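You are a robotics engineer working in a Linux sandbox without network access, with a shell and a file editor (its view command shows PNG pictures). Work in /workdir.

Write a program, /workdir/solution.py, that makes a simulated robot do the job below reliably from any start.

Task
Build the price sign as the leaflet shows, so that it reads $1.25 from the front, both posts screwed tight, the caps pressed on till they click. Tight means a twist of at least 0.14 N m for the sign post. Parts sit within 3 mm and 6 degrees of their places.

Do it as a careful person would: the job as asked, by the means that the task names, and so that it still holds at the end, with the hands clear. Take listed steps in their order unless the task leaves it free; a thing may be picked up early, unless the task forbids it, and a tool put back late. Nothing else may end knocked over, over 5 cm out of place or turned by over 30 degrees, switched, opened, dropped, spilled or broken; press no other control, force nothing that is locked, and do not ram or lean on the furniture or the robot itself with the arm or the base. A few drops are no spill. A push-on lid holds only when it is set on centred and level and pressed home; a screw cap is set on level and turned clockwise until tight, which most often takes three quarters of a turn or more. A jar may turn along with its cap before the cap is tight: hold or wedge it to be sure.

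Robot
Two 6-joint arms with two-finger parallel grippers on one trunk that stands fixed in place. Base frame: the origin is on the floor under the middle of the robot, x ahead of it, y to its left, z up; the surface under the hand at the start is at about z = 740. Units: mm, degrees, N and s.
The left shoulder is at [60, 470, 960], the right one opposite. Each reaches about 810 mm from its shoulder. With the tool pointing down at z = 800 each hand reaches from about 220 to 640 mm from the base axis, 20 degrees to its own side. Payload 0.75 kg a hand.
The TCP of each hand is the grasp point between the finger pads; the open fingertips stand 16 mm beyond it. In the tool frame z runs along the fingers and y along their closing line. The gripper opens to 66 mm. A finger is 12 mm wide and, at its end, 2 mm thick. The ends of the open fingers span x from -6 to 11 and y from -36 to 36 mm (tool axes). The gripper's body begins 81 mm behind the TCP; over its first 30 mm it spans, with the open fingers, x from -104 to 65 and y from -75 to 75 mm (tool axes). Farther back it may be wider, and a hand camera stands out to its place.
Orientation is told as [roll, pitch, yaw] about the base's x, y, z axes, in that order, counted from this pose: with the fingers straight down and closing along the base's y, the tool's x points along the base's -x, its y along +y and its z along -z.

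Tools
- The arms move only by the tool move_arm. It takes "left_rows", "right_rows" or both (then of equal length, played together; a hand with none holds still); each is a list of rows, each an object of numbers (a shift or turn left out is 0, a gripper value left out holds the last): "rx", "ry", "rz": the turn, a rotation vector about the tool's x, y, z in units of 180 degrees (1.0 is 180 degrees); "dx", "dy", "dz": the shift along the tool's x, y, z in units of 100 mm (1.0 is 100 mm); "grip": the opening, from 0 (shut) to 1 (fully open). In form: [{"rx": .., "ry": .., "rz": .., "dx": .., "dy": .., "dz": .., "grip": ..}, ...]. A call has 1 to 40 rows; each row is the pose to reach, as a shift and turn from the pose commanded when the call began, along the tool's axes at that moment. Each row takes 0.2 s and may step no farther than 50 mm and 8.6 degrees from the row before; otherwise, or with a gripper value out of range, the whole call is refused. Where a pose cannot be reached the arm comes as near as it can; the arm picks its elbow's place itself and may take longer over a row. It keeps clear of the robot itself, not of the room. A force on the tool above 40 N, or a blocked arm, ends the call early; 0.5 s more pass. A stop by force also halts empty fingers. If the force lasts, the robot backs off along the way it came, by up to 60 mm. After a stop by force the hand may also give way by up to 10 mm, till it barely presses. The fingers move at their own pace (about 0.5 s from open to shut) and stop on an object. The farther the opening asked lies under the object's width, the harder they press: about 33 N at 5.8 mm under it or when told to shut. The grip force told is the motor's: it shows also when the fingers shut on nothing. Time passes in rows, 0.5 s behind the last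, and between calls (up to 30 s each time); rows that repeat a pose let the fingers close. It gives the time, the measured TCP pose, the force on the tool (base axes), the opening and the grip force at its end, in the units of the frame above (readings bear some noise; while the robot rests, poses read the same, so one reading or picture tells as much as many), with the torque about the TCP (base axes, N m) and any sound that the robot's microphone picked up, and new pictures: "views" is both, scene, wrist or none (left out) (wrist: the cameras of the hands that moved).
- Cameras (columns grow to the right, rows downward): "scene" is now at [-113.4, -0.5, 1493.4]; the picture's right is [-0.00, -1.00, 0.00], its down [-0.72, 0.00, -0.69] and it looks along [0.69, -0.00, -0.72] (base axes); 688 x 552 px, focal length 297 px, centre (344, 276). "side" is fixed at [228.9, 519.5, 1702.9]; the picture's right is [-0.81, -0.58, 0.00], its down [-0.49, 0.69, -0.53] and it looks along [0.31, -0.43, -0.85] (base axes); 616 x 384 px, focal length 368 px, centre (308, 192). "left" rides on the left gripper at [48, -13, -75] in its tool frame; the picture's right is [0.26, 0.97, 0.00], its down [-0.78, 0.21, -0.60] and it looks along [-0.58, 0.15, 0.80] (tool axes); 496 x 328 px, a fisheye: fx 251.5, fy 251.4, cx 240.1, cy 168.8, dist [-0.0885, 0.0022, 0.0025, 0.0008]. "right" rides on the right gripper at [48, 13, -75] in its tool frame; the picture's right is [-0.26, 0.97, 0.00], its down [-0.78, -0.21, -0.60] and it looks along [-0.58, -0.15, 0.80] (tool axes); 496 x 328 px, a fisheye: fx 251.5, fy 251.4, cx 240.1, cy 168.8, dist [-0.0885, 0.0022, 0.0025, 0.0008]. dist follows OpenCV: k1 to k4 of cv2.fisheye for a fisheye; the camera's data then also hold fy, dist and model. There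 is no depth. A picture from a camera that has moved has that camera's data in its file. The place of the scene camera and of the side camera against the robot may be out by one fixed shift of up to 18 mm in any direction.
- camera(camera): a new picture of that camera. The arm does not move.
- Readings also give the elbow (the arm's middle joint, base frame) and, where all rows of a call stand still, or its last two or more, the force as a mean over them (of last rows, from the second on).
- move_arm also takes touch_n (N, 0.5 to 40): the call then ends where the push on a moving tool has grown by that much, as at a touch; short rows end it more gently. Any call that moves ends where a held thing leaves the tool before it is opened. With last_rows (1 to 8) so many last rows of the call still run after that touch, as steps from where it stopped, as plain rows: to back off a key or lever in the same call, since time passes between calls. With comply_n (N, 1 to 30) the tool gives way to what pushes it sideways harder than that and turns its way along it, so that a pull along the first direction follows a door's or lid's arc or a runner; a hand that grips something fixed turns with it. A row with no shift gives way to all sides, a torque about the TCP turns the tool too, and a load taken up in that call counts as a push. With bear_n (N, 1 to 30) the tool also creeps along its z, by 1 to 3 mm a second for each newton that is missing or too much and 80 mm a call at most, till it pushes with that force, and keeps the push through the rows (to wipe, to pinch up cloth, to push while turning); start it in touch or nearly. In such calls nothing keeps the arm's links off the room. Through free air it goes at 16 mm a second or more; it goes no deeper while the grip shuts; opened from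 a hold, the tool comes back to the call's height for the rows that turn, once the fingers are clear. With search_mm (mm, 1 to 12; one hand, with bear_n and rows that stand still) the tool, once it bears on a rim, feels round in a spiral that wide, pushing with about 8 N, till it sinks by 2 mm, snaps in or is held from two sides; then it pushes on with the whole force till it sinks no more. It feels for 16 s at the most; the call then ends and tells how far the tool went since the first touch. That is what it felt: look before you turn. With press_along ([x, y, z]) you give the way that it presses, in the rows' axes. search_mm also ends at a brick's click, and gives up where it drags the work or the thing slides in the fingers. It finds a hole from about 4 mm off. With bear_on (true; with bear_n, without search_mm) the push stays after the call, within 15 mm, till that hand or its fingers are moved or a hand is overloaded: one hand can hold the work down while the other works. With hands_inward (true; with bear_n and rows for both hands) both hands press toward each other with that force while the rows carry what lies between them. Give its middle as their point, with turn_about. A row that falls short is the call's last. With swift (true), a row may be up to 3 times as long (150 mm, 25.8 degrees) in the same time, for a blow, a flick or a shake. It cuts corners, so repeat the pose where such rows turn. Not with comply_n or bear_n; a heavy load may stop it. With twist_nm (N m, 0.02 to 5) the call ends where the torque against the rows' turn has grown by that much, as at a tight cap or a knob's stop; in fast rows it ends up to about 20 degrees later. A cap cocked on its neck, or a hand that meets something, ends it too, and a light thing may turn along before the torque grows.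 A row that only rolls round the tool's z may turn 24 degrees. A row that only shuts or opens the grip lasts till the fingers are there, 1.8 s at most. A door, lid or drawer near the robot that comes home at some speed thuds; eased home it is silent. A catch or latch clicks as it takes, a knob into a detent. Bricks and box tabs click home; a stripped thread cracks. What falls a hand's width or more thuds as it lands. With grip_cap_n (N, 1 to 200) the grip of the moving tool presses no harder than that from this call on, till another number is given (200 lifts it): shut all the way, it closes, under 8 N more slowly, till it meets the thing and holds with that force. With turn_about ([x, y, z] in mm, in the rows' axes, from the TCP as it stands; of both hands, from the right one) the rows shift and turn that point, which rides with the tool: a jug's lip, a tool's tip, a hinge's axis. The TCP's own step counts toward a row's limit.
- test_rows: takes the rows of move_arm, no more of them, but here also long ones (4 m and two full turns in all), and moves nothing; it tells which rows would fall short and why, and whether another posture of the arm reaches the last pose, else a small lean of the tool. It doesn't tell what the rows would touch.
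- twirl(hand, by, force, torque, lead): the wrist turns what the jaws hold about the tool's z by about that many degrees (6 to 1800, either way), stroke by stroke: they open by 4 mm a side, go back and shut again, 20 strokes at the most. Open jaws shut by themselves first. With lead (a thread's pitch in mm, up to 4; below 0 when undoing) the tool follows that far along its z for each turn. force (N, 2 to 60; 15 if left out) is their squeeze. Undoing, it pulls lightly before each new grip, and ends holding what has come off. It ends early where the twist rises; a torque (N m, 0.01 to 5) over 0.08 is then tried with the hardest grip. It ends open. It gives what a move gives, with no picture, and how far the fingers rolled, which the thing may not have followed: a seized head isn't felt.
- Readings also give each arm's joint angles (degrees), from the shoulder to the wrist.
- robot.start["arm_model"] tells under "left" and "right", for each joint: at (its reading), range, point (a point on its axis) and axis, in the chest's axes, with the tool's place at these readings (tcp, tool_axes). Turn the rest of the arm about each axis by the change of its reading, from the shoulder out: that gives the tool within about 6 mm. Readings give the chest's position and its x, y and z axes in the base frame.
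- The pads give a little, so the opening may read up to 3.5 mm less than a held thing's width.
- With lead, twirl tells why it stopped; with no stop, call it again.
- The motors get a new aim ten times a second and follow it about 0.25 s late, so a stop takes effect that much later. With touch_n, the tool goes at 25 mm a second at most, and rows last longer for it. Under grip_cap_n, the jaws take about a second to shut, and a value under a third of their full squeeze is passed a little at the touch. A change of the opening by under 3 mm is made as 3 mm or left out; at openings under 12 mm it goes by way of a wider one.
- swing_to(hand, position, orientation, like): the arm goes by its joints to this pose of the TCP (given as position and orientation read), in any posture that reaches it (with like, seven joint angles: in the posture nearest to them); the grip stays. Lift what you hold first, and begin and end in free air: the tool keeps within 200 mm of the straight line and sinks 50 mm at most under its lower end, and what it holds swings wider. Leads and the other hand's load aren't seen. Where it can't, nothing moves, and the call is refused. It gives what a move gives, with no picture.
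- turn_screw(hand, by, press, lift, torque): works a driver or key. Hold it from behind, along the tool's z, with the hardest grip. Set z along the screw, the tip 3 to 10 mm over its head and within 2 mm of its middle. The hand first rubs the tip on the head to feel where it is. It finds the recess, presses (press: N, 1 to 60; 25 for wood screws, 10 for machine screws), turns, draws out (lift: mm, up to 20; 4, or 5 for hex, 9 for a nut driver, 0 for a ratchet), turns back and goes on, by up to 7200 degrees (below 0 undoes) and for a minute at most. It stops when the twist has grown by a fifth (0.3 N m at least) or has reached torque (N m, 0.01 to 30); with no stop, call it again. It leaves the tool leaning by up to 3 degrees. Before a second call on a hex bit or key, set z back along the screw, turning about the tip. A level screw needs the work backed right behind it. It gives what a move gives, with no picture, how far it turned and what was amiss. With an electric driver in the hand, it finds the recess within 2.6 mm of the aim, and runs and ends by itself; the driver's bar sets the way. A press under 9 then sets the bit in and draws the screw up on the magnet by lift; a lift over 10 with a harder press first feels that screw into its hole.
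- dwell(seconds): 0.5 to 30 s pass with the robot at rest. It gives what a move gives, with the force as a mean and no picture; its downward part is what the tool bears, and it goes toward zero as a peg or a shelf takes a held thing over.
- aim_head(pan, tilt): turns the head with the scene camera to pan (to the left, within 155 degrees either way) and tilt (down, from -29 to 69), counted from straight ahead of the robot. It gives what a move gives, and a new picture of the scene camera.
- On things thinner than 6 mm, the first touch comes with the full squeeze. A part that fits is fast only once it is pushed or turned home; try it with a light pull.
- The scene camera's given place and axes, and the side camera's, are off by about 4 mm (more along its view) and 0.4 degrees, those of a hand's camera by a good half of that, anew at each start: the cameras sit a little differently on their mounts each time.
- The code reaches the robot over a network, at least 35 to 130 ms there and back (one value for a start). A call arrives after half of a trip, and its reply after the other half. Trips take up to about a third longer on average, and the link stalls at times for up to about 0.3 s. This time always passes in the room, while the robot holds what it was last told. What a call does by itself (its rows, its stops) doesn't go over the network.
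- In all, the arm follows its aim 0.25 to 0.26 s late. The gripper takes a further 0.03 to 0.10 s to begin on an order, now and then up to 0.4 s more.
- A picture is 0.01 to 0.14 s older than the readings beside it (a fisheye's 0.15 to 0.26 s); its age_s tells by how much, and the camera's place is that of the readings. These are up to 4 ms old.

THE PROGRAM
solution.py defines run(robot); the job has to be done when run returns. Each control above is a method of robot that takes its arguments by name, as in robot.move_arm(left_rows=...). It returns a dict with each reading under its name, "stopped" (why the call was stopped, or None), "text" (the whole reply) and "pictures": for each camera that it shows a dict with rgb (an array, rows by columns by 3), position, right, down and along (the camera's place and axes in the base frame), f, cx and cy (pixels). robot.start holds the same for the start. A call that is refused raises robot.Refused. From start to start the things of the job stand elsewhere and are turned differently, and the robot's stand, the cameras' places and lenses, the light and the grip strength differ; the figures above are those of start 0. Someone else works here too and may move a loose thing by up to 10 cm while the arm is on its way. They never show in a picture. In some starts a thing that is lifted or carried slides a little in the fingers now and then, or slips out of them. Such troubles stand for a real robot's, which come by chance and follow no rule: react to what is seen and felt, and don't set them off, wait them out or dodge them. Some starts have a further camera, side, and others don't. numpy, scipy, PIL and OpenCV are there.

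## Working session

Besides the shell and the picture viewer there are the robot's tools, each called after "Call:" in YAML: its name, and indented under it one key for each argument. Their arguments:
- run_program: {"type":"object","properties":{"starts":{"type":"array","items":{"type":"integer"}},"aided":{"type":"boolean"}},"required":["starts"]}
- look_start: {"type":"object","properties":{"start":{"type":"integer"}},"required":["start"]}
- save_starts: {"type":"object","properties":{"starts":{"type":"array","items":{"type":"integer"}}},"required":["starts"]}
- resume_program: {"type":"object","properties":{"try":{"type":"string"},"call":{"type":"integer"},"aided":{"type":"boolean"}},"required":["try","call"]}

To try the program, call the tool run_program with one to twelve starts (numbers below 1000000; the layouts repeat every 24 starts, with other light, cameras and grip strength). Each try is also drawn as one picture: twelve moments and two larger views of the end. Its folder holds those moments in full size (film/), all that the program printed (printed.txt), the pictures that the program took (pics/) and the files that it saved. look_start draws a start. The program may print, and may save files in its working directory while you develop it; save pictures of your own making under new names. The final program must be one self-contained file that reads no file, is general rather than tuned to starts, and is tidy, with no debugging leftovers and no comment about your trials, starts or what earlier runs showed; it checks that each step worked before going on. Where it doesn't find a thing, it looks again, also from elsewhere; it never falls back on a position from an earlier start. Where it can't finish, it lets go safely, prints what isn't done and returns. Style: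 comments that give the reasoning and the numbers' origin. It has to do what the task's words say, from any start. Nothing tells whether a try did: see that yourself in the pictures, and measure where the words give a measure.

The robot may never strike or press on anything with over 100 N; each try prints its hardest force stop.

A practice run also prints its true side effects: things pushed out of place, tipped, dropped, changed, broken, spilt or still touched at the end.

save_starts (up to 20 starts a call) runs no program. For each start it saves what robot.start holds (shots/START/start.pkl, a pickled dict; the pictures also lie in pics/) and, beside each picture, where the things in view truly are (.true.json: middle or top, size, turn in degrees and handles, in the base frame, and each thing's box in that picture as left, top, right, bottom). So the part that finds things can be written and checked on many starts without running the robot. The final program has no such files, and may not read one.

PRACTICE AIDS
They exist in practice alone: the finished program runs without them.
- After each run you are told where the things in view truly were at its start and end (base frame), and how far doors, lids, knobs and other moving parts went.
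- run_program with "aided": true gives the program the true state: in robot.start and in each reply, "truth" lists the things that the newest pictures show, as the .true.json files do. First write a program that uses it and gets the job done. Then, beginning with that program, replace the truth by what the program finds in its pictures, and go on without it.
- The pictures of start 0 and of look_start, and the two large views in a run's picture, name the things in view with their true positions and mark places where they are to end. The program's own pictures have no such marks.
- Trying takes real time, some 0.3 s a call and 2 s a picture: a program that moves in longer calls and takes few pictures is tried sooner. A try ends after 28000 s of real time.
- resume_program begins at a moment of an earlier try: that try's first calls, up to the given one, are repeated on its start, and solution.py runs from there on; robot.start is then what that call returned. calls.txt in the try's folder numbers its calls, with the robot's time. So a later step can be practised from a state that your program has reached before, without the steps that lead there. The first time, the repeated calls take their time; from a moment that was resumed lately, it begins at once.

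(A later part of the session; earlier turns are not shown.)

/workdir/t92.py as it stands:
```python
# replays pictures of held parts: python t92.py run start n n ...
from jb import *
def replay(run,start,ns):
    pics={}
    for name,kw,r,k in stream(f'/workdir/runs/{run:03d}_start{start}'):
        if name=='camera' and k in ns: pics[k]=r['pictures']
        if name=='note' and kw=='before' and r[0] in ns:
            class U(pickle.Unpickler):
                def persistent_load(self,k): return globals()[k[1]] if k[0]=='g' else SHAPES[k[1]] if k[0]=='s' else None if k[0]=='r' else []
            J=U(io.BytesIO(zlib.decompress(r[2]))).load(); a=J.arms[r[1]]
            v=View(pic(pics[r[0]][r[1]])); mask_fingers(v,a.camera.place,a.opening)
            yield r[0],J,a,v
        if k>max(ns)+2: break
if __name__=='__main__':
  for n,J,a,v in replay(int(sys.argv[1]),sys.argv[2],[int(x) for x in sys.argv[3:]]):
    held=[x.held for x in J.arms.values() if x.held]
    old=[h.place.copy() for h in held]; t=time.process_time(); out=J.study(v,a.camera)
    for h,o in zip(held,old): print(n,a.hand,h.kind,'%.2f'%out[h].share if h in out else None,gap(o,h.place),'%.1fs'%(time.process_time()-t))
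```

```bash
cd /workdir && cat src/i_finding.py
```

```text
# ---------------------------------------------------------------------------
# Finding things: colours say where a thing may be, its edges whether it is there.
# ---------------------------------------------------------------------------

# The table between the robot's deck, the leaflets, the neighbouring kit and the wall.
TABLE_GRID = np.array(list(itertools.product(np.arange(205, 745, 4.0), np.arange(-480, 700, 4.0), [TABLE])))


def likeness(view, camera):
    """For each stuff a picture that tells from 0 to 1 how much a pixel looks like it.
    Colours count against the table's, which takes out the light's strength and cast."""
    pixels = view.project(carry(inverse(camera.pose), TABLE_GRID[::23]))
    u, v = np.round(pixels[view.sees(pixels)]).astype(int).T
    smooth = cv2.GaussianBlur(view.rgb, (0, 0), 0.8) + 8
    table = smooth[v, u][smooth[v, u, 0] > 1.1 * smooth[v, u, 2]]  # wood is the only large thing redder than blue
    r, g, b = np.log(smooth / (np.median(table, 0) if len(table) else 128)).transpose(2, 0, 1)
    blue, red, yellow = ramp(b - r, 0.65, 0.95), ramp(r - g, 0.25, 0.55), ramp(g - b, 0.3, 0.6)
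    grey = np.maximum(ramp(b - r, 0.1, 0.25) * ramp(-r, 0.1, 0.3), ramp(-g, 0.55, 0.85))
    # Unlike the walls and the table's glare, which are as grey, a fallen post is narrow.
    silver = ramp(cv2.morphologyEx(b - r, cv2.MORPH_TOPHAT, np.ones((27, 27))), 0.1, 0.22) * ramp(r, -0.5, -0.25)
    return {BLUE: blue, RED: red, YELLOW: yellow, DARK: grey * (1 - blue) * (1 - red), CHROME: silver * (1 - blue)}


def covered(view, camera, small, large):
    """The pixels on which these solids are seen, with a margin."""
    mask, back = np.zeros((view.height, view.width), np.uint8), inverse(camera.pose)
    for shape, place in small:
        points = carry(back @ place, shape.skin)
        points = points[unit(points)[:, 2] > 0.3]
        if len(points):
            cv2.fillConvexPoly(mask, cv2.convexHull(np.round(view.project(points)).astype(np.int32)), 1)
    rows, columns = np.mgrid[0:view.height:4, 0:view.width:4]
    far = view.rays(np.c_[columns.ravel(), rows.ravel()] + 1.5) * 2000
    for shape, place in large:
        there = inverse(back @ place)
        hidden = shape.hides(there[:3, 3], carry(there, far), 0).reshape(rows.shape)
        mask |= np.kron(hidden, np.ones((4, 4), np.uint8))[:view.height, :view.width]
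    return (cv2.dilate(mask, np.ones((5, 5), np.uint8)) > 0) | ~view.usable


UNSEEN = 0.3  # what a hidden point counts, between the 0 of a wrong look and the 1 of the right one


def peaks(scores, places, most):
    """The best few (score, place) that lie apart."""
    found = []
    while len(found) < most and scores.max(initial=0) > 0.42:
        found.append((scores.max(), places[scores.argmax()]))
        scores = np.where(length(places - found[-1][1]) < 25, 0, scores)
    return found


def colour_sightings(view, camera, like, hidden, points, rests, grid, most):
    """The few (score, pose) at which a thing's points fall best on its colour. rests are the ways in which
    it may lie at the origin, grid the places to try."""
    back = inverse(camera.pose)
    image = cv2.GaussianBlur(np.where(hidden, UNSEEN, like).astype(np.float32), (0, 0), 0.8)
    wide = cv2.dilate(image, np.ones((7, 7), np.uint8))

    def values(image, P):
        P = carry(back, P)
        return np.where(P[..., 2] > 20, view.sample(image, view.project(P)), UNSEEN).mean(1)

    found, kept = [], []
    for rest in rests:
        turned = carry(rest, points)
        places = grid[np.concatenate([values(wide, part[:, None] + turned[:6]) > 0.5 for part in np.array_split(grid, 4)])]
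        if len(places):
            places = places[::len(places) // 8000 + 1]
            scores = values(image, places[:, None] + turned)
            found += [(score, shifted(rest, at)) for score, at in peaks(scores, places, most)]
    for score, place in sorted(found, key=lambda item: -item[0]):
        if len(kept) < most and all(length(carry(place, points) - carry(other, points)).mean() > 12 for _, other in kept):
            kept.append((score, place))
    return kept


def post_sightings(view, camera, hidden, grid, most):
    """A standing post mirrors the table: the few (score, pose) at which its sides fall best on edges."""
    level = np.log(cv2.GaussianBlur(view.rgb, (0, 0), 0.7) + 12)
    du, dv = (cv2.Sobel(level, cv2.CV_32F, *order, scale=1 / 8) for order in ((1, 0), (0, 1)))
    # For each of twelve directions, where an edge runs that way rather than across it.
    edges = np.array([cv2.dilate(ramp(length(c * du + s * dv) - 1.5 * length(c * dv - s * du), 0.005, 0.04), np.ones((2, 2)))
                      for c, s in zip(np.cos(np.arange(12) * np.pi / 12), np.sin(np.arange(12) * np.pi / 12))])
    edges[:, hidden] = UNSEEN
    back = inverse(camera.pose)
    grid = grid[view.sees(view.project(carry(back, grid + 20 * UP))) & (carry(back, grid)[:, 2] > 20)]
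    side, scores = unit(np.cross(UP, grid - camera.pose[:3, 3])), np.zeros(len(grid))
    rows = SHAPES["post"].rounds[::4, 2:4]
    for radius, z in rows:
        ends = [view.project(carry(back, grid + s * radius * side + z * UP)) for s in (-1, 1)]
        direction = np.round(np.arctan2(*(ends[1] - ends[0]).T[::-1]) * 12 / np.pi).astype(int) % 12
        for u, v in (np.ceil(end).astype(int).T for end in ends):
            scores += edges[direction, v.clip(0, view.height - 1), u.clip(0, view.width - 1)] / (2 * len(rows))
    return [(score, pose(at)) for score, at in peaks(scores, grid, most)]


def scattered(points):
    return np.random.default_rng(0).permutation(points)[:90]


def turns(angles):
    return [pose(R=rot_z(angle)) for angle in angles]


# A post that has fallen over rests on the upper edge of its foot and on its tip.
FALLEN = pose((0, 0, 16.4), rot_y(94.9))


def resting(place):
    """The nearest pose in which a thing stands on the table or, if it is not upright, lies there as a fallen post."""
    if upright(place):
        return standing(*place[:2, 3], yaw_of(place))
    return standing(*place[:2, 3], yaw_of(place @ inverse(FALLEN))) @ FALLEN


# For each kind: its stuff, points that show this stuff, and how it may rest on the table.
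# The rack and the stand, which face the robot, are known by the plain rims of the tiles and of the red card in them.
LOOKS = {
    "rack": (YELLOW, scattered([np.add(at, (0.84 * x, -3, z)) for kind, at in CONTENTS["rack"]
                                for x in (SHAPES[kind].low[0], SHAPES[kind].high[0]) for z in range(18, 72, 9)]),
             turns(range(-130, -49, 4))),
    "stand": (RED, scattered([(x, 20, z) for x in range(-88, 89, 11)
                              for z in (21 if abs(x) > 70 else 74 - 14 * (x / 95) ** 2, 81 - 14 * (x / 95) ** 2)]),
              turns(range(-130, -49, 8))),
    "base": (BLUE, scattered(SHAPES["base"].skin * 0.96), turns(range(0, 180, 4))),
    "tile rail": (DARK, scattered(SHAPES["tile rail"].skin * (1, 0.8, 0.9)), turns(range(0, 180, 3))),
    "grooved rail": (DARK, scattered(SHAPES["grooved rail"].skin * (1, 0.8, 0.9)), turns(range(0, 180, 3))),
    "cap": (RED, scattered(SHAPES["cap"].skin * 0.8), turns([0])),
    "post": (CHROME, scattered([(0, y, z) for z in range(2, 146, 5) for y in ((-6, 0, 6) if z < POST_FOOT else (0,))]),
             [turn @ FALLEN for turn in turns(range(0, 360, 3))]),
}
# The stuffs for which each kind could be taken.
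MISTAKEN = {"base": (DARK,), "rack": (DARK,), "stand": (DARK,), "tile rail": (DARK, CHROME),
            "grooved rail": (DARK, CHROME), "tile": (YELLOW, DARK, CHROME), "point tile": (YELLOW, DARK, CHROME),
            "cap": (RED,), "header card": (RED, DARK), "foot card": (DARK,), "post": ()}
# Slots that tell the base's front from its back, and the tile rail from the grooved one: points in the
# slots, and the steps from there to points that are plain on either.
MARKS = {"base": ([(x, FOOT_SLOT_Y, BASE_TOP - 1) for x in range(-14, 15, 4)], [(0, -2 * FOOT_SLOT_Y, 0)]),
         "tile rail": ([(x, 0, 19) for x in (-86, -80, -74, -4, 4, 74, 80, 86)], [(0, -7.5, 1), (0, 7.5, 1)])}


def in_sight(view, camera, points, hiders):
    """The pixels of points in the room, and which of them the picture shows."""
    P = carry(inverse(camera.pose), points)
    pixels = view.project(P)
    seen = (P[:, 2] > 5) & view.sees(pixels)
    for shape, place in hiders:
        back = inverse(place)
        seen[seen] = ~shape.hides(carry(back, camera.pose[:3, 3]), carry(back, points[seen]), 0.5)
    return pixels, seen


def slot_contrast(view, camera, kind, place, hiders):
    """How much darker, as a logarithm, a base's or rail's marks are than plain; None if they are hidden."""
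    points, steps = MARKS["base" if kind == "base" else "tile rail"]
    points = np.add(points, (0, 0, 2 * (kind == "grooved rail")))
    levels, seen = [], True
    for step in [(0, 0, 0)] + steps:
        pixels, shown = in_sight(view, camera, carry(place, points + step), hiders)
        levels.append(np.log(view.sample(view.rgb, pixels[None])[0].mean(1) + 8))
        seen = seen & shown
    return float(np.mean((np.mean(levels[1:], 0) - levels[0])[seen])) if np.sum(seen) >= 4 else None


# The middle lines of the price's characters, in mm on a tile's face.
STROKES = {"$": [(7, 11), (4, 16), (-3, 16), (-7, 11), (-5, 5), (5, -5), (7, -11), (3, -16), (-4, -16), (-7, -11)],
           "1": [(-4, 12), (3, 17), (3, -18)],
           "2": [(-7, 10), (-4, 17), (3, 17), (7, 11), (5, 3), (-6, -13), (-7, -17), (8, -17)],
           "5": [(7, 17), (-6, 17), (-6, 1), (0, 5), (6, 1), (7, -10), (3, -17), (-3, -17), (-7, -10)]}


def read_tile(view, camera, tile, hiders):
    """How well a tile's face matches each character; nothing if the face is hidden."""
    x, z = np.meshgrid(np.arange(-16, 17.0), np.arange(69, 13, -1.0))
    points = carry(tile.pose, np.c_[x.ravel(), np.full(x.size, -TILE_THICK / 2), z.ravel()])
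    pixels, seen = in_sight(view, camera, points, hiders)
    if seen.mean() < 0.95:
        return {}
    level = np.log(view.sample(view.rgb, pixels.reshape(*x.shape, 2))[..., 0] + 8)
    ink, scores = (np.percentile(level, 85, axis=1, keepdims=True) - level).astype(np.float32), {}
    for sign, stroke in STROKES.items():
        glyph = cv2.polylines(np.zeros((48, 26), np.float32), [np.array(stroke) * (1, -1) + (13, 24)], False, 1, 3)
        scores[sign] = cv2.matchTemplate(ink, cv2.GaussianBlur(glyph, (0, 0), 1.3), cv2.TM_CCOEFF_NORMED).max()
    return scores


STATION_HEIGHT = 995.0  # the fingers then pass 90 mm above the tallest loose thing
SWEEP = [np.array([x, y, TABLE]) for x in (540.0, 360.0) for y in (300.0, 100.0, -100.0, -300.0, 500.0)]


class Finding(Room):
    def __init__(self, robot):
        super().__init__(robot)
        self.head, self.views, self.surveyed = None, [], False

    def expect(self, kind):
        """A thing of the kit that is yet to be found."""
        body = self.add(kind, pose(), np.zeros(6))
        body.lost = True
        for part, at in CONTENTS.get(kind, ()):
            self.add(part, pose(at), sigmas((2, 1, 0.6) if kind == "stand" else (0.5, 0.4, 0.3), (1.5, 0.4, 0.5)), body)
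        return body

    def overview(self):
        view = View(self.robot.camera(camera="scene")["pictures"]["scene"])
        if self.head is None:
            self.head = self.belief.add(Body("camera", view.given), sigmas(9.0, 0.4))
        return view, self.head

    def lay(self, body, place, shift, angle):
        """The body lies on the table at place, give or take so many mm and degrees."""
        self.belief.put(body, None, place, np.zeros(6))
        self.belief.loosen(body, on_table(body, shift, angle))

    def sightings(self, body, view, camera):
        stuff, points, rests = LOOKS[body.kind]
        known = [other for other in self.bodies if not other.missing]
        small = [(other.shape, other.pose) for other in known if stuff in MISTAKEN[other.kind]]
        small += [solid for arm in self.arms.values() if arm is not camera.parent for solid in arm.solids()]
        large = FIXTURES + [(NEIGHBOUR_KIT, rack.pose) for rack in known if rack.kind == "rack"]
        hidden = covered(view, camera, small, large)
        found = []
        if stuff == CHROME:
            grid = TABLE_GRID
            for other in known:
                at, shape = carry(inverse(other.pose), grid), other.shape
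                grid = grid[np.any((at < shape.low - 9) | (at > shape.high + 9), 1)]
            found = post_sightings(view, camera, hidden, grid, 8)
            if not self.surveyed:  # nothing has been touched yet, so none has fallen
                return found
        view.likeness = view.likeness or likeness(view, camera)
        return found + colour_sightings(view, camera, view.likeness[stuff], hidden, points, rests, TABLE_GRID, 5)

    def search(self, body, view, camera):
        """Looks for a lost body all over one picture."""
        hiders, old, finds = self.hiders(camera, body, True), (body.parent, body.place), []
        facing = body.pose[:3, 0] if self.riders(body) else None
        for score, place in self.sightings(body, view, camera):
            self.lay(body, place, *((15.0, 6.0) if body.kind == "stand" else (5.0, 3.0)))
            match = self.belief.match(view, camera, body, hiders, shape=self.whole(body))
            # A far cap is too small for its edges to tell; chrome, which has only edges, must show them well.
            share = match.share if match else score * (body.kind == "cap")
            if share > (0.76 if body.shape is SHAPES["post"] else 0.5) and share + score > 1.1:
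                place = place @ nudge(match.moved) if match else place
                if body.kind == "base" and facing is not None:  # what is built on it may hide its slot
                    place = place @ pose(R=rot_z(180 * (place[:3, 0] @ facing < 0)))
                else:
                    place = self.made_out(body, place, view, camera, hiders)
                finds += [] if place is None else [(share + score, place)]
        if not finds:
            self.belief.put(body, *old, sigmas(3.0, 3.0))
            body.lost = True
            return False
        place = max(finds, key=lambda find: find[0])[1]
        body.place, body.checked = place, False
        self.lay(body, resting(place), 10.0 + length(place[:3, 3] - camera.pose[:3, 3]) / 200, 2.5)
        match = self.belief.match(view, camera, body, hiders, shape=self.whole(body))
        if match and match.share > 0.5:
            self.belief.accept(match, camera, body)
        return True

    def made_out(self, body, place, view, camera, hiders):
        """The pose of a find, a base's turned to have its slot in front; None if the find stands in another thing
        or is the other rail."""
        others = [(other.shape, other.pose) for other in self.bodies if not other.missing and not other.rides_on(body)]
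        if clearance([(body.shape, place)], others, 1) < -4:
            return None
        if body.kind != "base" and not body.kind.endswith("rail"):
            return place
        contrast = slot_contrast(view, camera, body.kind, place, hiders)
        if contrast is None:
            return None
        if body.kind == "base":
            return place @ pose(R=rot_z(180 * (contrast < 0))) if abs(contrast) > 0.15 else None
        # The tile rail's slots are darker by 0.7 and more; the grooved rail is plain there to within 0.1.
        return place if (contrast > 0.35) == (body.kind == "tile rail") else None

    def review(self, views):
        """Fits all that the pictures (view, camera) show, and notes which loose things are no longer where they were.
        Gives for each body in view the best share of its outline that was found."""
        shares, plain = {}, set()
        for view, camera in views:
            for body, match in self.study(view, camera).items():
                shares[body] = max(match.share, shares.get(body, 0.0))
                plain |= {body} if len(match.outline.pixels) > (18 if body.kind == "cap" else 45) else set()
        for body in plain:
            body.checked |= shares[body] > (0.68 if body.shape is SHAPES["post"] else 0.55)
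            vouched = any(shares[other] > 0.6 for other in plain if other.rides_on(body))
            if body.parent is None and shares[body] < (0.25 if body.checked else 0.42) and not vouched:
                body.lost = True
        # A false find may have been drawn onto a true one.
        for one, other in itertools.combinations([body for body in self.bodies if body.parent is None and not body.lost], 2):
            if length((one.pose - other.pose)[:2, 3]) < 15:
                one.lost = other.lost = True
        return shares

    def look(self, *arms):
        self.call("dwell", seconds=0.5)  # the pictures are a quarter of a second old
        self.views = [(self.picture(arm), arm.camera) for arm in arms]
        return self.review(self.views)

    def search_all(self, views):
        for kind in LOOKS:
            for body in self.all(kind):
                # The red card would pass for a cap.
                if body.lost and not (kind == "cap" and self.all("stand")[0].lost):
                    any(self.search(body, *view) for view in views)

    def peer(self, point, tried, yaws=range(-120, 121, 30)):
        """Looks down on a point between a hand's fingers, from a place that is not among those tried for it."""
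        options = []
        for arm, yaw, ahead in itertools.product(self.arms.values(), yaws, (140, 70, 200)):
            at = point[:2] - ahead * rot_z(yaw)[:2, 0]
            for height in (STATION_HEIGHT, STATION_HEIGHT + 60):
                q = arm.aim(pose((*at, height), tool_axes(yaw)), 1)
                new = min([length(at - old) for aim, old in tried if length(aim - point) < 60] + [160])
                if reserve(q) > 5 and new > 60:
                    cost = (np.abs(q - arm.q).max() / 90 + abs(ahead - 140) / 100 + (height - STATION_HEIGHT) / 50
                            + 3 * bool(arm.held) - new / 60)
                    options.append((cost, at, arm, q))
        for _, at, arm, q in sorted(options, key=lambda option: option[0]):
            if self.room(arm, q, self.obstacles(arm, other_arm=False), 25) >= 25:
                tried.append((point, at))
                self.travel(arm, q, None if arm.held else FULL_OPENING)
                return self.look(arm)
        self.views = []
        return {}

    def find(self, patience):
        """Looks from ever more places until all loose things are found and have been seen from close by."""
        tried, swept, misses, overviewed = [], [], collections.Counter(), False
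        for _ in range(patience):
            self.search_all(self.views)
            doubtful = [body for body in self.bodies if body.parent is None and (body.lost or not body.checked)]
            if not doubtful:
                return
            # Posts first, since the arms keep clear only of those that they know.
            body = min(doubtful, key=lambda body: (body.lost, body.kind != "post"))
            if not body.lost:
                share = self.peer(body.pose[:3, 3], tried).get(body, 0.0)
                misses[body] += 1
                if not body.checked and misses[body] % 3 == 0:
                    body.checked, body.lost = share > 0.5, share <= 0.5
            elif not overviewed:
                for arm in self.arms.values():
                    self.withdraw(arm)
                self.views, overviewed = [self.overview()], True
            else:
                # Where it was seen last, then ever farther from there.
                last = body.pose[:3, 3] * (1, 1, 0) + TABLE * UP
                points = SWEEP + [last] * int(last[0] > 0)
                swept.append(min(points, key=lambda point: length(point - last) * (last[0] > 0)
                                 + 250 * sum(length(point - old) < 1 for old in swept)))
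                self.peer(swept[-1], tried)

    def read_tiles(self, rack):
        """The tile for each character of the price."""
        tiles, tried, read = self.all("tile"), [], {}
        for x in (0, -50, 50, 0, -50, 50):
            facing = int(yaw_of(rack.pose)) + 90
            shares = self.peer(carry(rack.pose, (x, 30, 0)), tried, (facing, facing - 20, facing + 20))
            for (view, camera), tile in itertools.product(self.views, tiles):
                scores = read_tile(view, camera, tile, self.hiders(camera, tile)) if shares.get(tile, 0) > 0.6 else {}
                sign = max(scores, key=scores.get, default=None)
                # The right character matches by about 0.9, the most similar wrong one by 0.75.
                if sign and scores[sign] > read.get(sign, (0.82, None))[0]:
                    read[sign] = scores[sign], tile
            if len({tile for _, tile in read.values()}) == len(STROKES):
                return {".": self.all("point tile")[0], **{sign: tile for sign, (_, tile) in read.items()}}
        raise Stuck("the tiles cannot be read")
```

```bash
cd /workdir && cat t99.py && cat mockall.sh && export OMP_NUM_THREADS=1 && (timeout 560 python mock.py 3 13 > /tmp/m_a.txt 2>&1 & timeout 560 python mock.py 8 20 > /tmp/m_b.txt 2>&1; wait); tail -n 6 /tmp/m_a.txt /tmp/m_b.txt | cut -c1-300
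```

```text
# search for a post in every picture: python t99.py run start from to [extra]
from t92 import *
run,start,lo,hi=int(sys.argv[1]),sys.argv[2],int(sys.argv[3]),int(sys.argv[4])
ns=[int(f.split('/')[-1][:4]) for f in sorted(glob.glob(f'runs/{run:03d}_start{start}/dbg/*t.jpg'))]; ns=[n for n in ns if lo<=n<=hi][::int(sys.argv[5])]
for n,J,a,v in replay(run,start,ns):
    J.study(v,a.camera); lost=[b for b in J.all('post') if b.lost]
    b=lost[0] if lost else J.expect('post'); t=time.process_time()
    ok=J.search(b,v,a.camera); m=ok and J.belief.match(v,a.camera,b,J.hiders(a.camera,b))
    print(n,a.hand,'%.1fs'%(time.process_time()-t),*((b.pose[:3,3],b.pose[:3,2],m and '%.2f/%d'%(m.share,len(m.outline.pixels))) if ok else ()),flush=True)
(python mock.py $1 0 1 2 3 4 5 6 7 8 9 10 11 > /tmp/a.txt 2>&1 & python mock.py $1 12 13 14 15 16 17 18 19 20 21 22 23 > /tmp/b.txt 2>&1; wait; cat /tmp/a.txt /tmp/b.txt | sed -E 's/(pot:l0 )+/P /; s/(tie:r[0-9]+ |poe:r[0-9]+ )+/T /; s/pot:l45 //g' | cut -c1-250 > /tmp/c.txt; grep -c -v STUCK /tmp/c.txt; grep -E "STUCK|Error" /tmp/c.txt)
==> /tmp/m_a.txt <==
3 cpu 205 t=887 std:r20 std:l0 std:l0 pot:l0 pot:l0 pot:l0 pot:l0 pot:l0 pot:l0 pot:l0 pot:l0 pot:l0 pot:l0 pot:l0 pot:l0 pot:l0 pot:l0 pot:l0 pot:l0 pot:l0 pot:l0 pot:l45 pot:l45 til:l15 grl:r0 tie:r32 tie:r32 poe:r32 tie:r38 tie:r44 grl:l15 cap:l0 cap:l0 hed:l30/-2 fod:l0/0 
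13 cpu 183 t=928 std:l35 std:l20 std:l0 pot:l0 pot:l0 pot:l0 pot:l0 pot:l0 pot:l0 pot:l0 pot:l0 pot:l0 pot:l0 pot:l0 pot:l0 pot:l0 pot:l0 pot:l0 pot:l0 pot:l0 pot:l0 pot:l45 pot:l52 til:r0 til:l15 grl:r0 tie:r26 tie:r32 poe:r32 tie:r38 tie:r44 grl:l15 cap:l0 cap:l15 hed:l30/-2 fod:l0/0 

==> /tmp/m_b.txt <==
8 cpu 211 t=968 cap:l0 std:l0 std:l35 std:l0 std:l0 pot:l0 pot:l0 pot:l0 pot:l0 pot:l0 pot:l0 pot:l0 pot:l0 pot:l0 pot:l0 pot:l0 pot:l0 pot:l0 pot:l0 pot:l0 pot:l0 pot:l0 pot:l0 pot:l45 pot:l45 til:r0 til:l15 grl:r15 tie:r38 tie:r32 poe:r32 tie:r38 tie:r44 grl:l15 cap:l0 cap:l0 hed:l30/-2 fod:l0/0 
```

```bash
cd /workdir && cat src/l_fitting.py
```

```text
# ---------------------------------------------------------------------------
# Fitting a held part into its seat, watched by both hands' cameras.
# ---------------------------------------------------------------------------

class Seat:
    """A part's place on the thing that carries it. It begins to enter so many mm above that place,
    with the points of its underside that lie at these x."""

    def __init__(self, parent, point, entry, ends=(0.0,)):
        self.parent, self.place, self.entry, self.ends = parent, pose(point), entry, ends

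    def pose(self, height=0.0):
        return self.parent.pose @ self.place @ pose(UP * height)

    def miss(self, part):
        return gap(self.pose(), part.pose)

    def heights(self, part):
        return carry(inverse(self.pose()) @ part.pose, [(x, 0, 0) for x in self.ends])[:, 2]

    def spin_like(self, place):
        self.place = self.place @ pose(R=rot_z(30 * round(yaw_of(inverse(self.pose()) @ place) / 30)))


# Where a watching hand has the thing that it watches, in its tool's frame: ahead of the open fingers.
WATCHED_AT = ((25, 0, 80), (15, 0, 115), (0, 0, 160), (0, 0, 210), (-25, 0, 75))
# The aims (x, y, yaw) of one try after the other. The holes have 0.7 mm of play, and the pictures may be as far out.
DITHER = ((0, 0, 0), (0, 0, 0), (0.6, 0, 0), (-0.6, 0, 0), (0, 0.6, 0), (0, -0.6, 0), (0, 0, 0.3), (0, 0, -0.3),
          (1.2, 0, 0), (-1.2, 0, 0))

HOVER = 7.0  # mm over a rim from which a part is lined up; a move may miss by half of that
NUDGES = 3


class Fitting(Siting):
    def watch(self, worker, tools, point):
        """Stations the free hand where its camera sees a point across the working hand's line of sight."""
        arm = self.other(worker)
        postures = [q for q in (worker.aim(T, 1) for T in tools) if q is not None]
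        busy = [solid for q in postures for solid in worker.solids(q, FULL_OPENING)]
        sight = unit((point - (tools[0] @ worker.camera.place)[:3, 3]) * (1, 1, 0))
        screens = busy + [(body.shape, body.pose) for body in self.bodies if body is not worker.held]
        stations = [arm.q] + [arm.aim(pose(point, tool_axes(yaw, pitch)) @ pose(np.negative(at)), 1)
                              for yaw in range(0, 360, 15) for pitch in (20, 35, 50, 62) for at in WATCHED_AT]

        def worth(q):
            camera = arm.pose_at(q) @ arm.camera.place
            ray = point - camera[:3, 3]
            if unit(ray) @ camera[:3, 2] < 0.8:
                return 0.0
            # It should look down a little, to see the rims of holes; staying put saves a move.
            return ((0.15 + abs(np.cross(sight, unit(ray * (1, 1, 0)))[2])) * ramp(-unit(ray)[2], -0.2, 0.4) / length(ray)
                    * (1.1 if q is arm.q else 1))

        obstacles, blocked = self.obstacles(arm, other_arm=False), 0
        for q in sorted((q for q in stations if reserve(q) > 3), key=worth, reverse=True):
            eye = (arm.pose_at(q) @ arm.camera.place)[:3, 3]
            near = point + 16 * unit(eye - point)
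            if (self.room(arm, q, obstacles, 25) < 25 or clearance(arm.solids(q), busy, 30) < 30
                    or any(shape.hides(carry(inverse(T), eye), carry(inverse(T), [near]), 2)[0] for shape, T in screens)):
                continue
            if q is arm.q:
                return
            # If the working arm bars the way to one station after another, it is passed more closely.
            path = blocked < 8 and self.route(arm, q, blocked < 3)
            if path:
                if self.follow(arm, path, 200 if blocked < 3 else 100, FULL_OPENING):
                    raise Stuck("the %s arm was stopped on its way" % arm.hand)
                return
            blocked += 1
        self.make_room(worker, postures)

    def bring(self, arm, seat, watched=(0, 0, 0), lean=pose()):
        """Carries the held part to just above its seat; watched is the point of it that the other hand looks at."""
        def goal(height):
            return self.tool_for(arm, seat.pose(seat.entry) @ lean @ pose(UP * height))

        def room(height):
            q = arm.aim(goal(height))
            return -99.0 if reserve(q) < -5 else self.room(arm, q, obstacles, 16) - height / 50

        # A long move may end 10 mm off, so it ends where the part has most room: for a tile, over its neighbour.
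        obstacles = self.obstacles(arm, other_arm=False)
        height = max((14, 22, 40, 60, 78), key=room)
        self.travel(arm, goal(height), onward=height)
        self.watch(arm, [goal(10), goal(-min(seat.entry, 15) * (lean[2, 2] > 0.99))], carry(seat.pose(seat.entry), watched))
        self.check_seat(arm, seat)
        if height > 22:  # it has to pass close by its neighbours
            self.steer(arm, goal(height - 4), 2.0, 1.5)
        self.slide(arm, goal(HOVER), 50)
        if length(gap(arm.pose, goal(HOVER))[:3]) > 12:
            raise Stuck("the %s ran into something" % arm.held.kind)

    def check_seat(self, arm, seat, jolted=True):
        self.check_hold(arm, self.other(arm), jolted=jolted)
        if seat.parent.missing:
            raise Stuck("the %s is not where it was" % seat.parent.kind)

    def enter(self, arm, seat, rim, depth, lean=pose()):
        """Lowers the held part past the rim that is so high above its place, to so many mm below that.
        The arm is so soft that a miss presses with a few newtons only."""
        part = arm.held
        for aside in DITHER:
            def mouth():
                return seat.pose(rim) @ standing(*aside, z=0)

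            def goal(height, shift=(0, 0, 0)):
                return self.tool_for(arm, mouth() @ standing(*shift, z=height) @ lean)

            for looks in range(3):
                self.check_seat(arm, seat, jolted=looks == 0)
                if self.steer(arm, goal(HOVER), 3.0, 1.0, 1):
                    break
            self.slide(arm, goal(HOVER / 2), 30)
            self.slide(arm, goal(-depth), 20, free=False)
            for nudges in range(NUDGES + 1):
                self.check_seat(arm, seat)
                miss = gap(mouth(), part.pose @ inverse(lean))
                if seat.heights(part).max() < rim - depth / 2 and length(miss[:2]) < 3.5:
                    return
                if nudges == NUDGES or length(miss[:3]) > 5:
                    break
                if part.kind.endswith("tile") and miss[2] < -0.6:
                    miss[1] = 0  # its low corner is in: a push against the slot's wall would only jam it
                # Moves scatter by about a millimetre. But slid over the rim, on past the mouth, the part drops in
                # as it passes; a newton aside overcomes the rubbing of a newton or two downward.
                way = -unit(miss[:2])
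                beyond = (*(way - miss[:2] / 2), -1.5 * miss[5])
                path = [arm.aim(goal(height, beyond)) for height in (miss[2] - 2, -depth)]
                if any(q is None for q in path):
                    break
                self.follow(arm, path, 12, push=mouth()[:3, :2] @ way - UP, free=False)
            self.slide(arm, goal(HOVER), 40, free=False)
        raise Stuck("the %s does not go in" % part.kind)

    def leave(self, arm, seat, opening, back):
        part = arm.held
        self.relax(arm)
        self.let_go(arm, opening)
        self.rest_in(part, seat)
        self.back_off(arm, back)

    def rest_in(self, part, seat):
        """The part has been let go in its seat, where it may have stuck on the way down."""
        self.belief.put(part, seat.parent, seat.place, sigmas((0.6, 0.6, 3.0), (1.5, 1.5, 0 if part.kind in ROUND else 1.0)))
        self.belief.loosen(self.base, on_table(self.base, 0.3, 0.15))

    def is_home(self, part, seat):
        """Looks whether a part is all the way down in its seat, whose walls then keep it within the 3 mm and
        6 degrees that are allowed."""
        self.confirm(part, *self.arms.values())
        miss, heights = seat.miss(part), seat.heights(part)
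        return length(miss[:2]) < 5 and -5 < heights.min() and heights.max() < 2.0 and length(miss[3:5]) < 8

    def press(self, arm, force):
        """Pushes straight down where the hand is, harder and harder. Tells whether something clicked."""
        clicks = self.clicks
        for newtons in np.arange(6, force + 1, 5):
            stopped = self.follow(arm, [arm.q], 50, push=-newtons * UP, free=False) or self.play(arm, [arm.command] * 2)
            if stopped or self.clicks > clicks:
                break
        self.relax(arm)
        return self.clicks > clicks

    def press_on(self, part, x, force):
        """Presses on a part's top with the fingertips; on a dome they stand apart, so as not to slide off."""
        top, gape = part.shape.high[2], 8 * (part.kind == "cap")
        pokes = [Grip((x, 0, top), yaw, pitch, FINGERTIP, 0, gape, pitch / 15) for yaw in COMPASS for pitch in (0, 15, 30)]
        options = [(self.ease_of_taking(arm, part, part.pose, poke), arm, poke)
                   for arm in self.arms.values() for poke in pokes]
        options = [(ease - poke.cost, arm, poke) for ease, arm, poke in options if ease is not None]
        if not options:
            raise Stuck("no hand can press on the %s" % part.kind)
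        _, arm, poke = max(options, key=lambda option: option[0])

        def goal(back):
            return part.pose @ poke.place @ pose((0, 0, -back))

        self.approach(arm, goal, (35, 20), 30)
        self.confirm(part, arm)
        self.slide(arm, goal(5), 50, gape)
        self.steer(arm, goal(3), 1.0, 1.0, 3)
        self.slide(arm, goal(-1), 25, free=False)
        clicked = self.press(arm, force)
        self.belief.loosen(part, np.diag(sigmas((0.3, 0.3, 3.0), (1.0, 1.0, 0.0)) ** 2))
        self.back_off(arm, 35)
        self.grip(arm, FULL_OPENING)
        self.watch(arm, [arm.pose], carry(part.pose, (x, 0, top / 2)))
        return clicked

    def settle(self, part, seat):
        """Makes sure that a part has gone all the way down, pressing on its higher end if it has not."""
        forces = [6, 12]
        while not self.is_home(part, seat):
            if not forces:
                raise Stuck("the %s does not sit in its place" % part.kind)
            self.press_on(part, 0.7 * seat.ends[seat.heights(part).argmax()], forces.pop(0))
        self.fix_in(part, seat)

    def fix_in(self, part, seat):
        tilts = (0.3, 0.1, 0.2) if part.kind.endswith("rail") else (1.5, 0.5, 0.5)  # flat things can lean in their slots
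        self.belief.pin(part, seat.place, sigmas((0.4, 0.4, 0.2), tilts))
```

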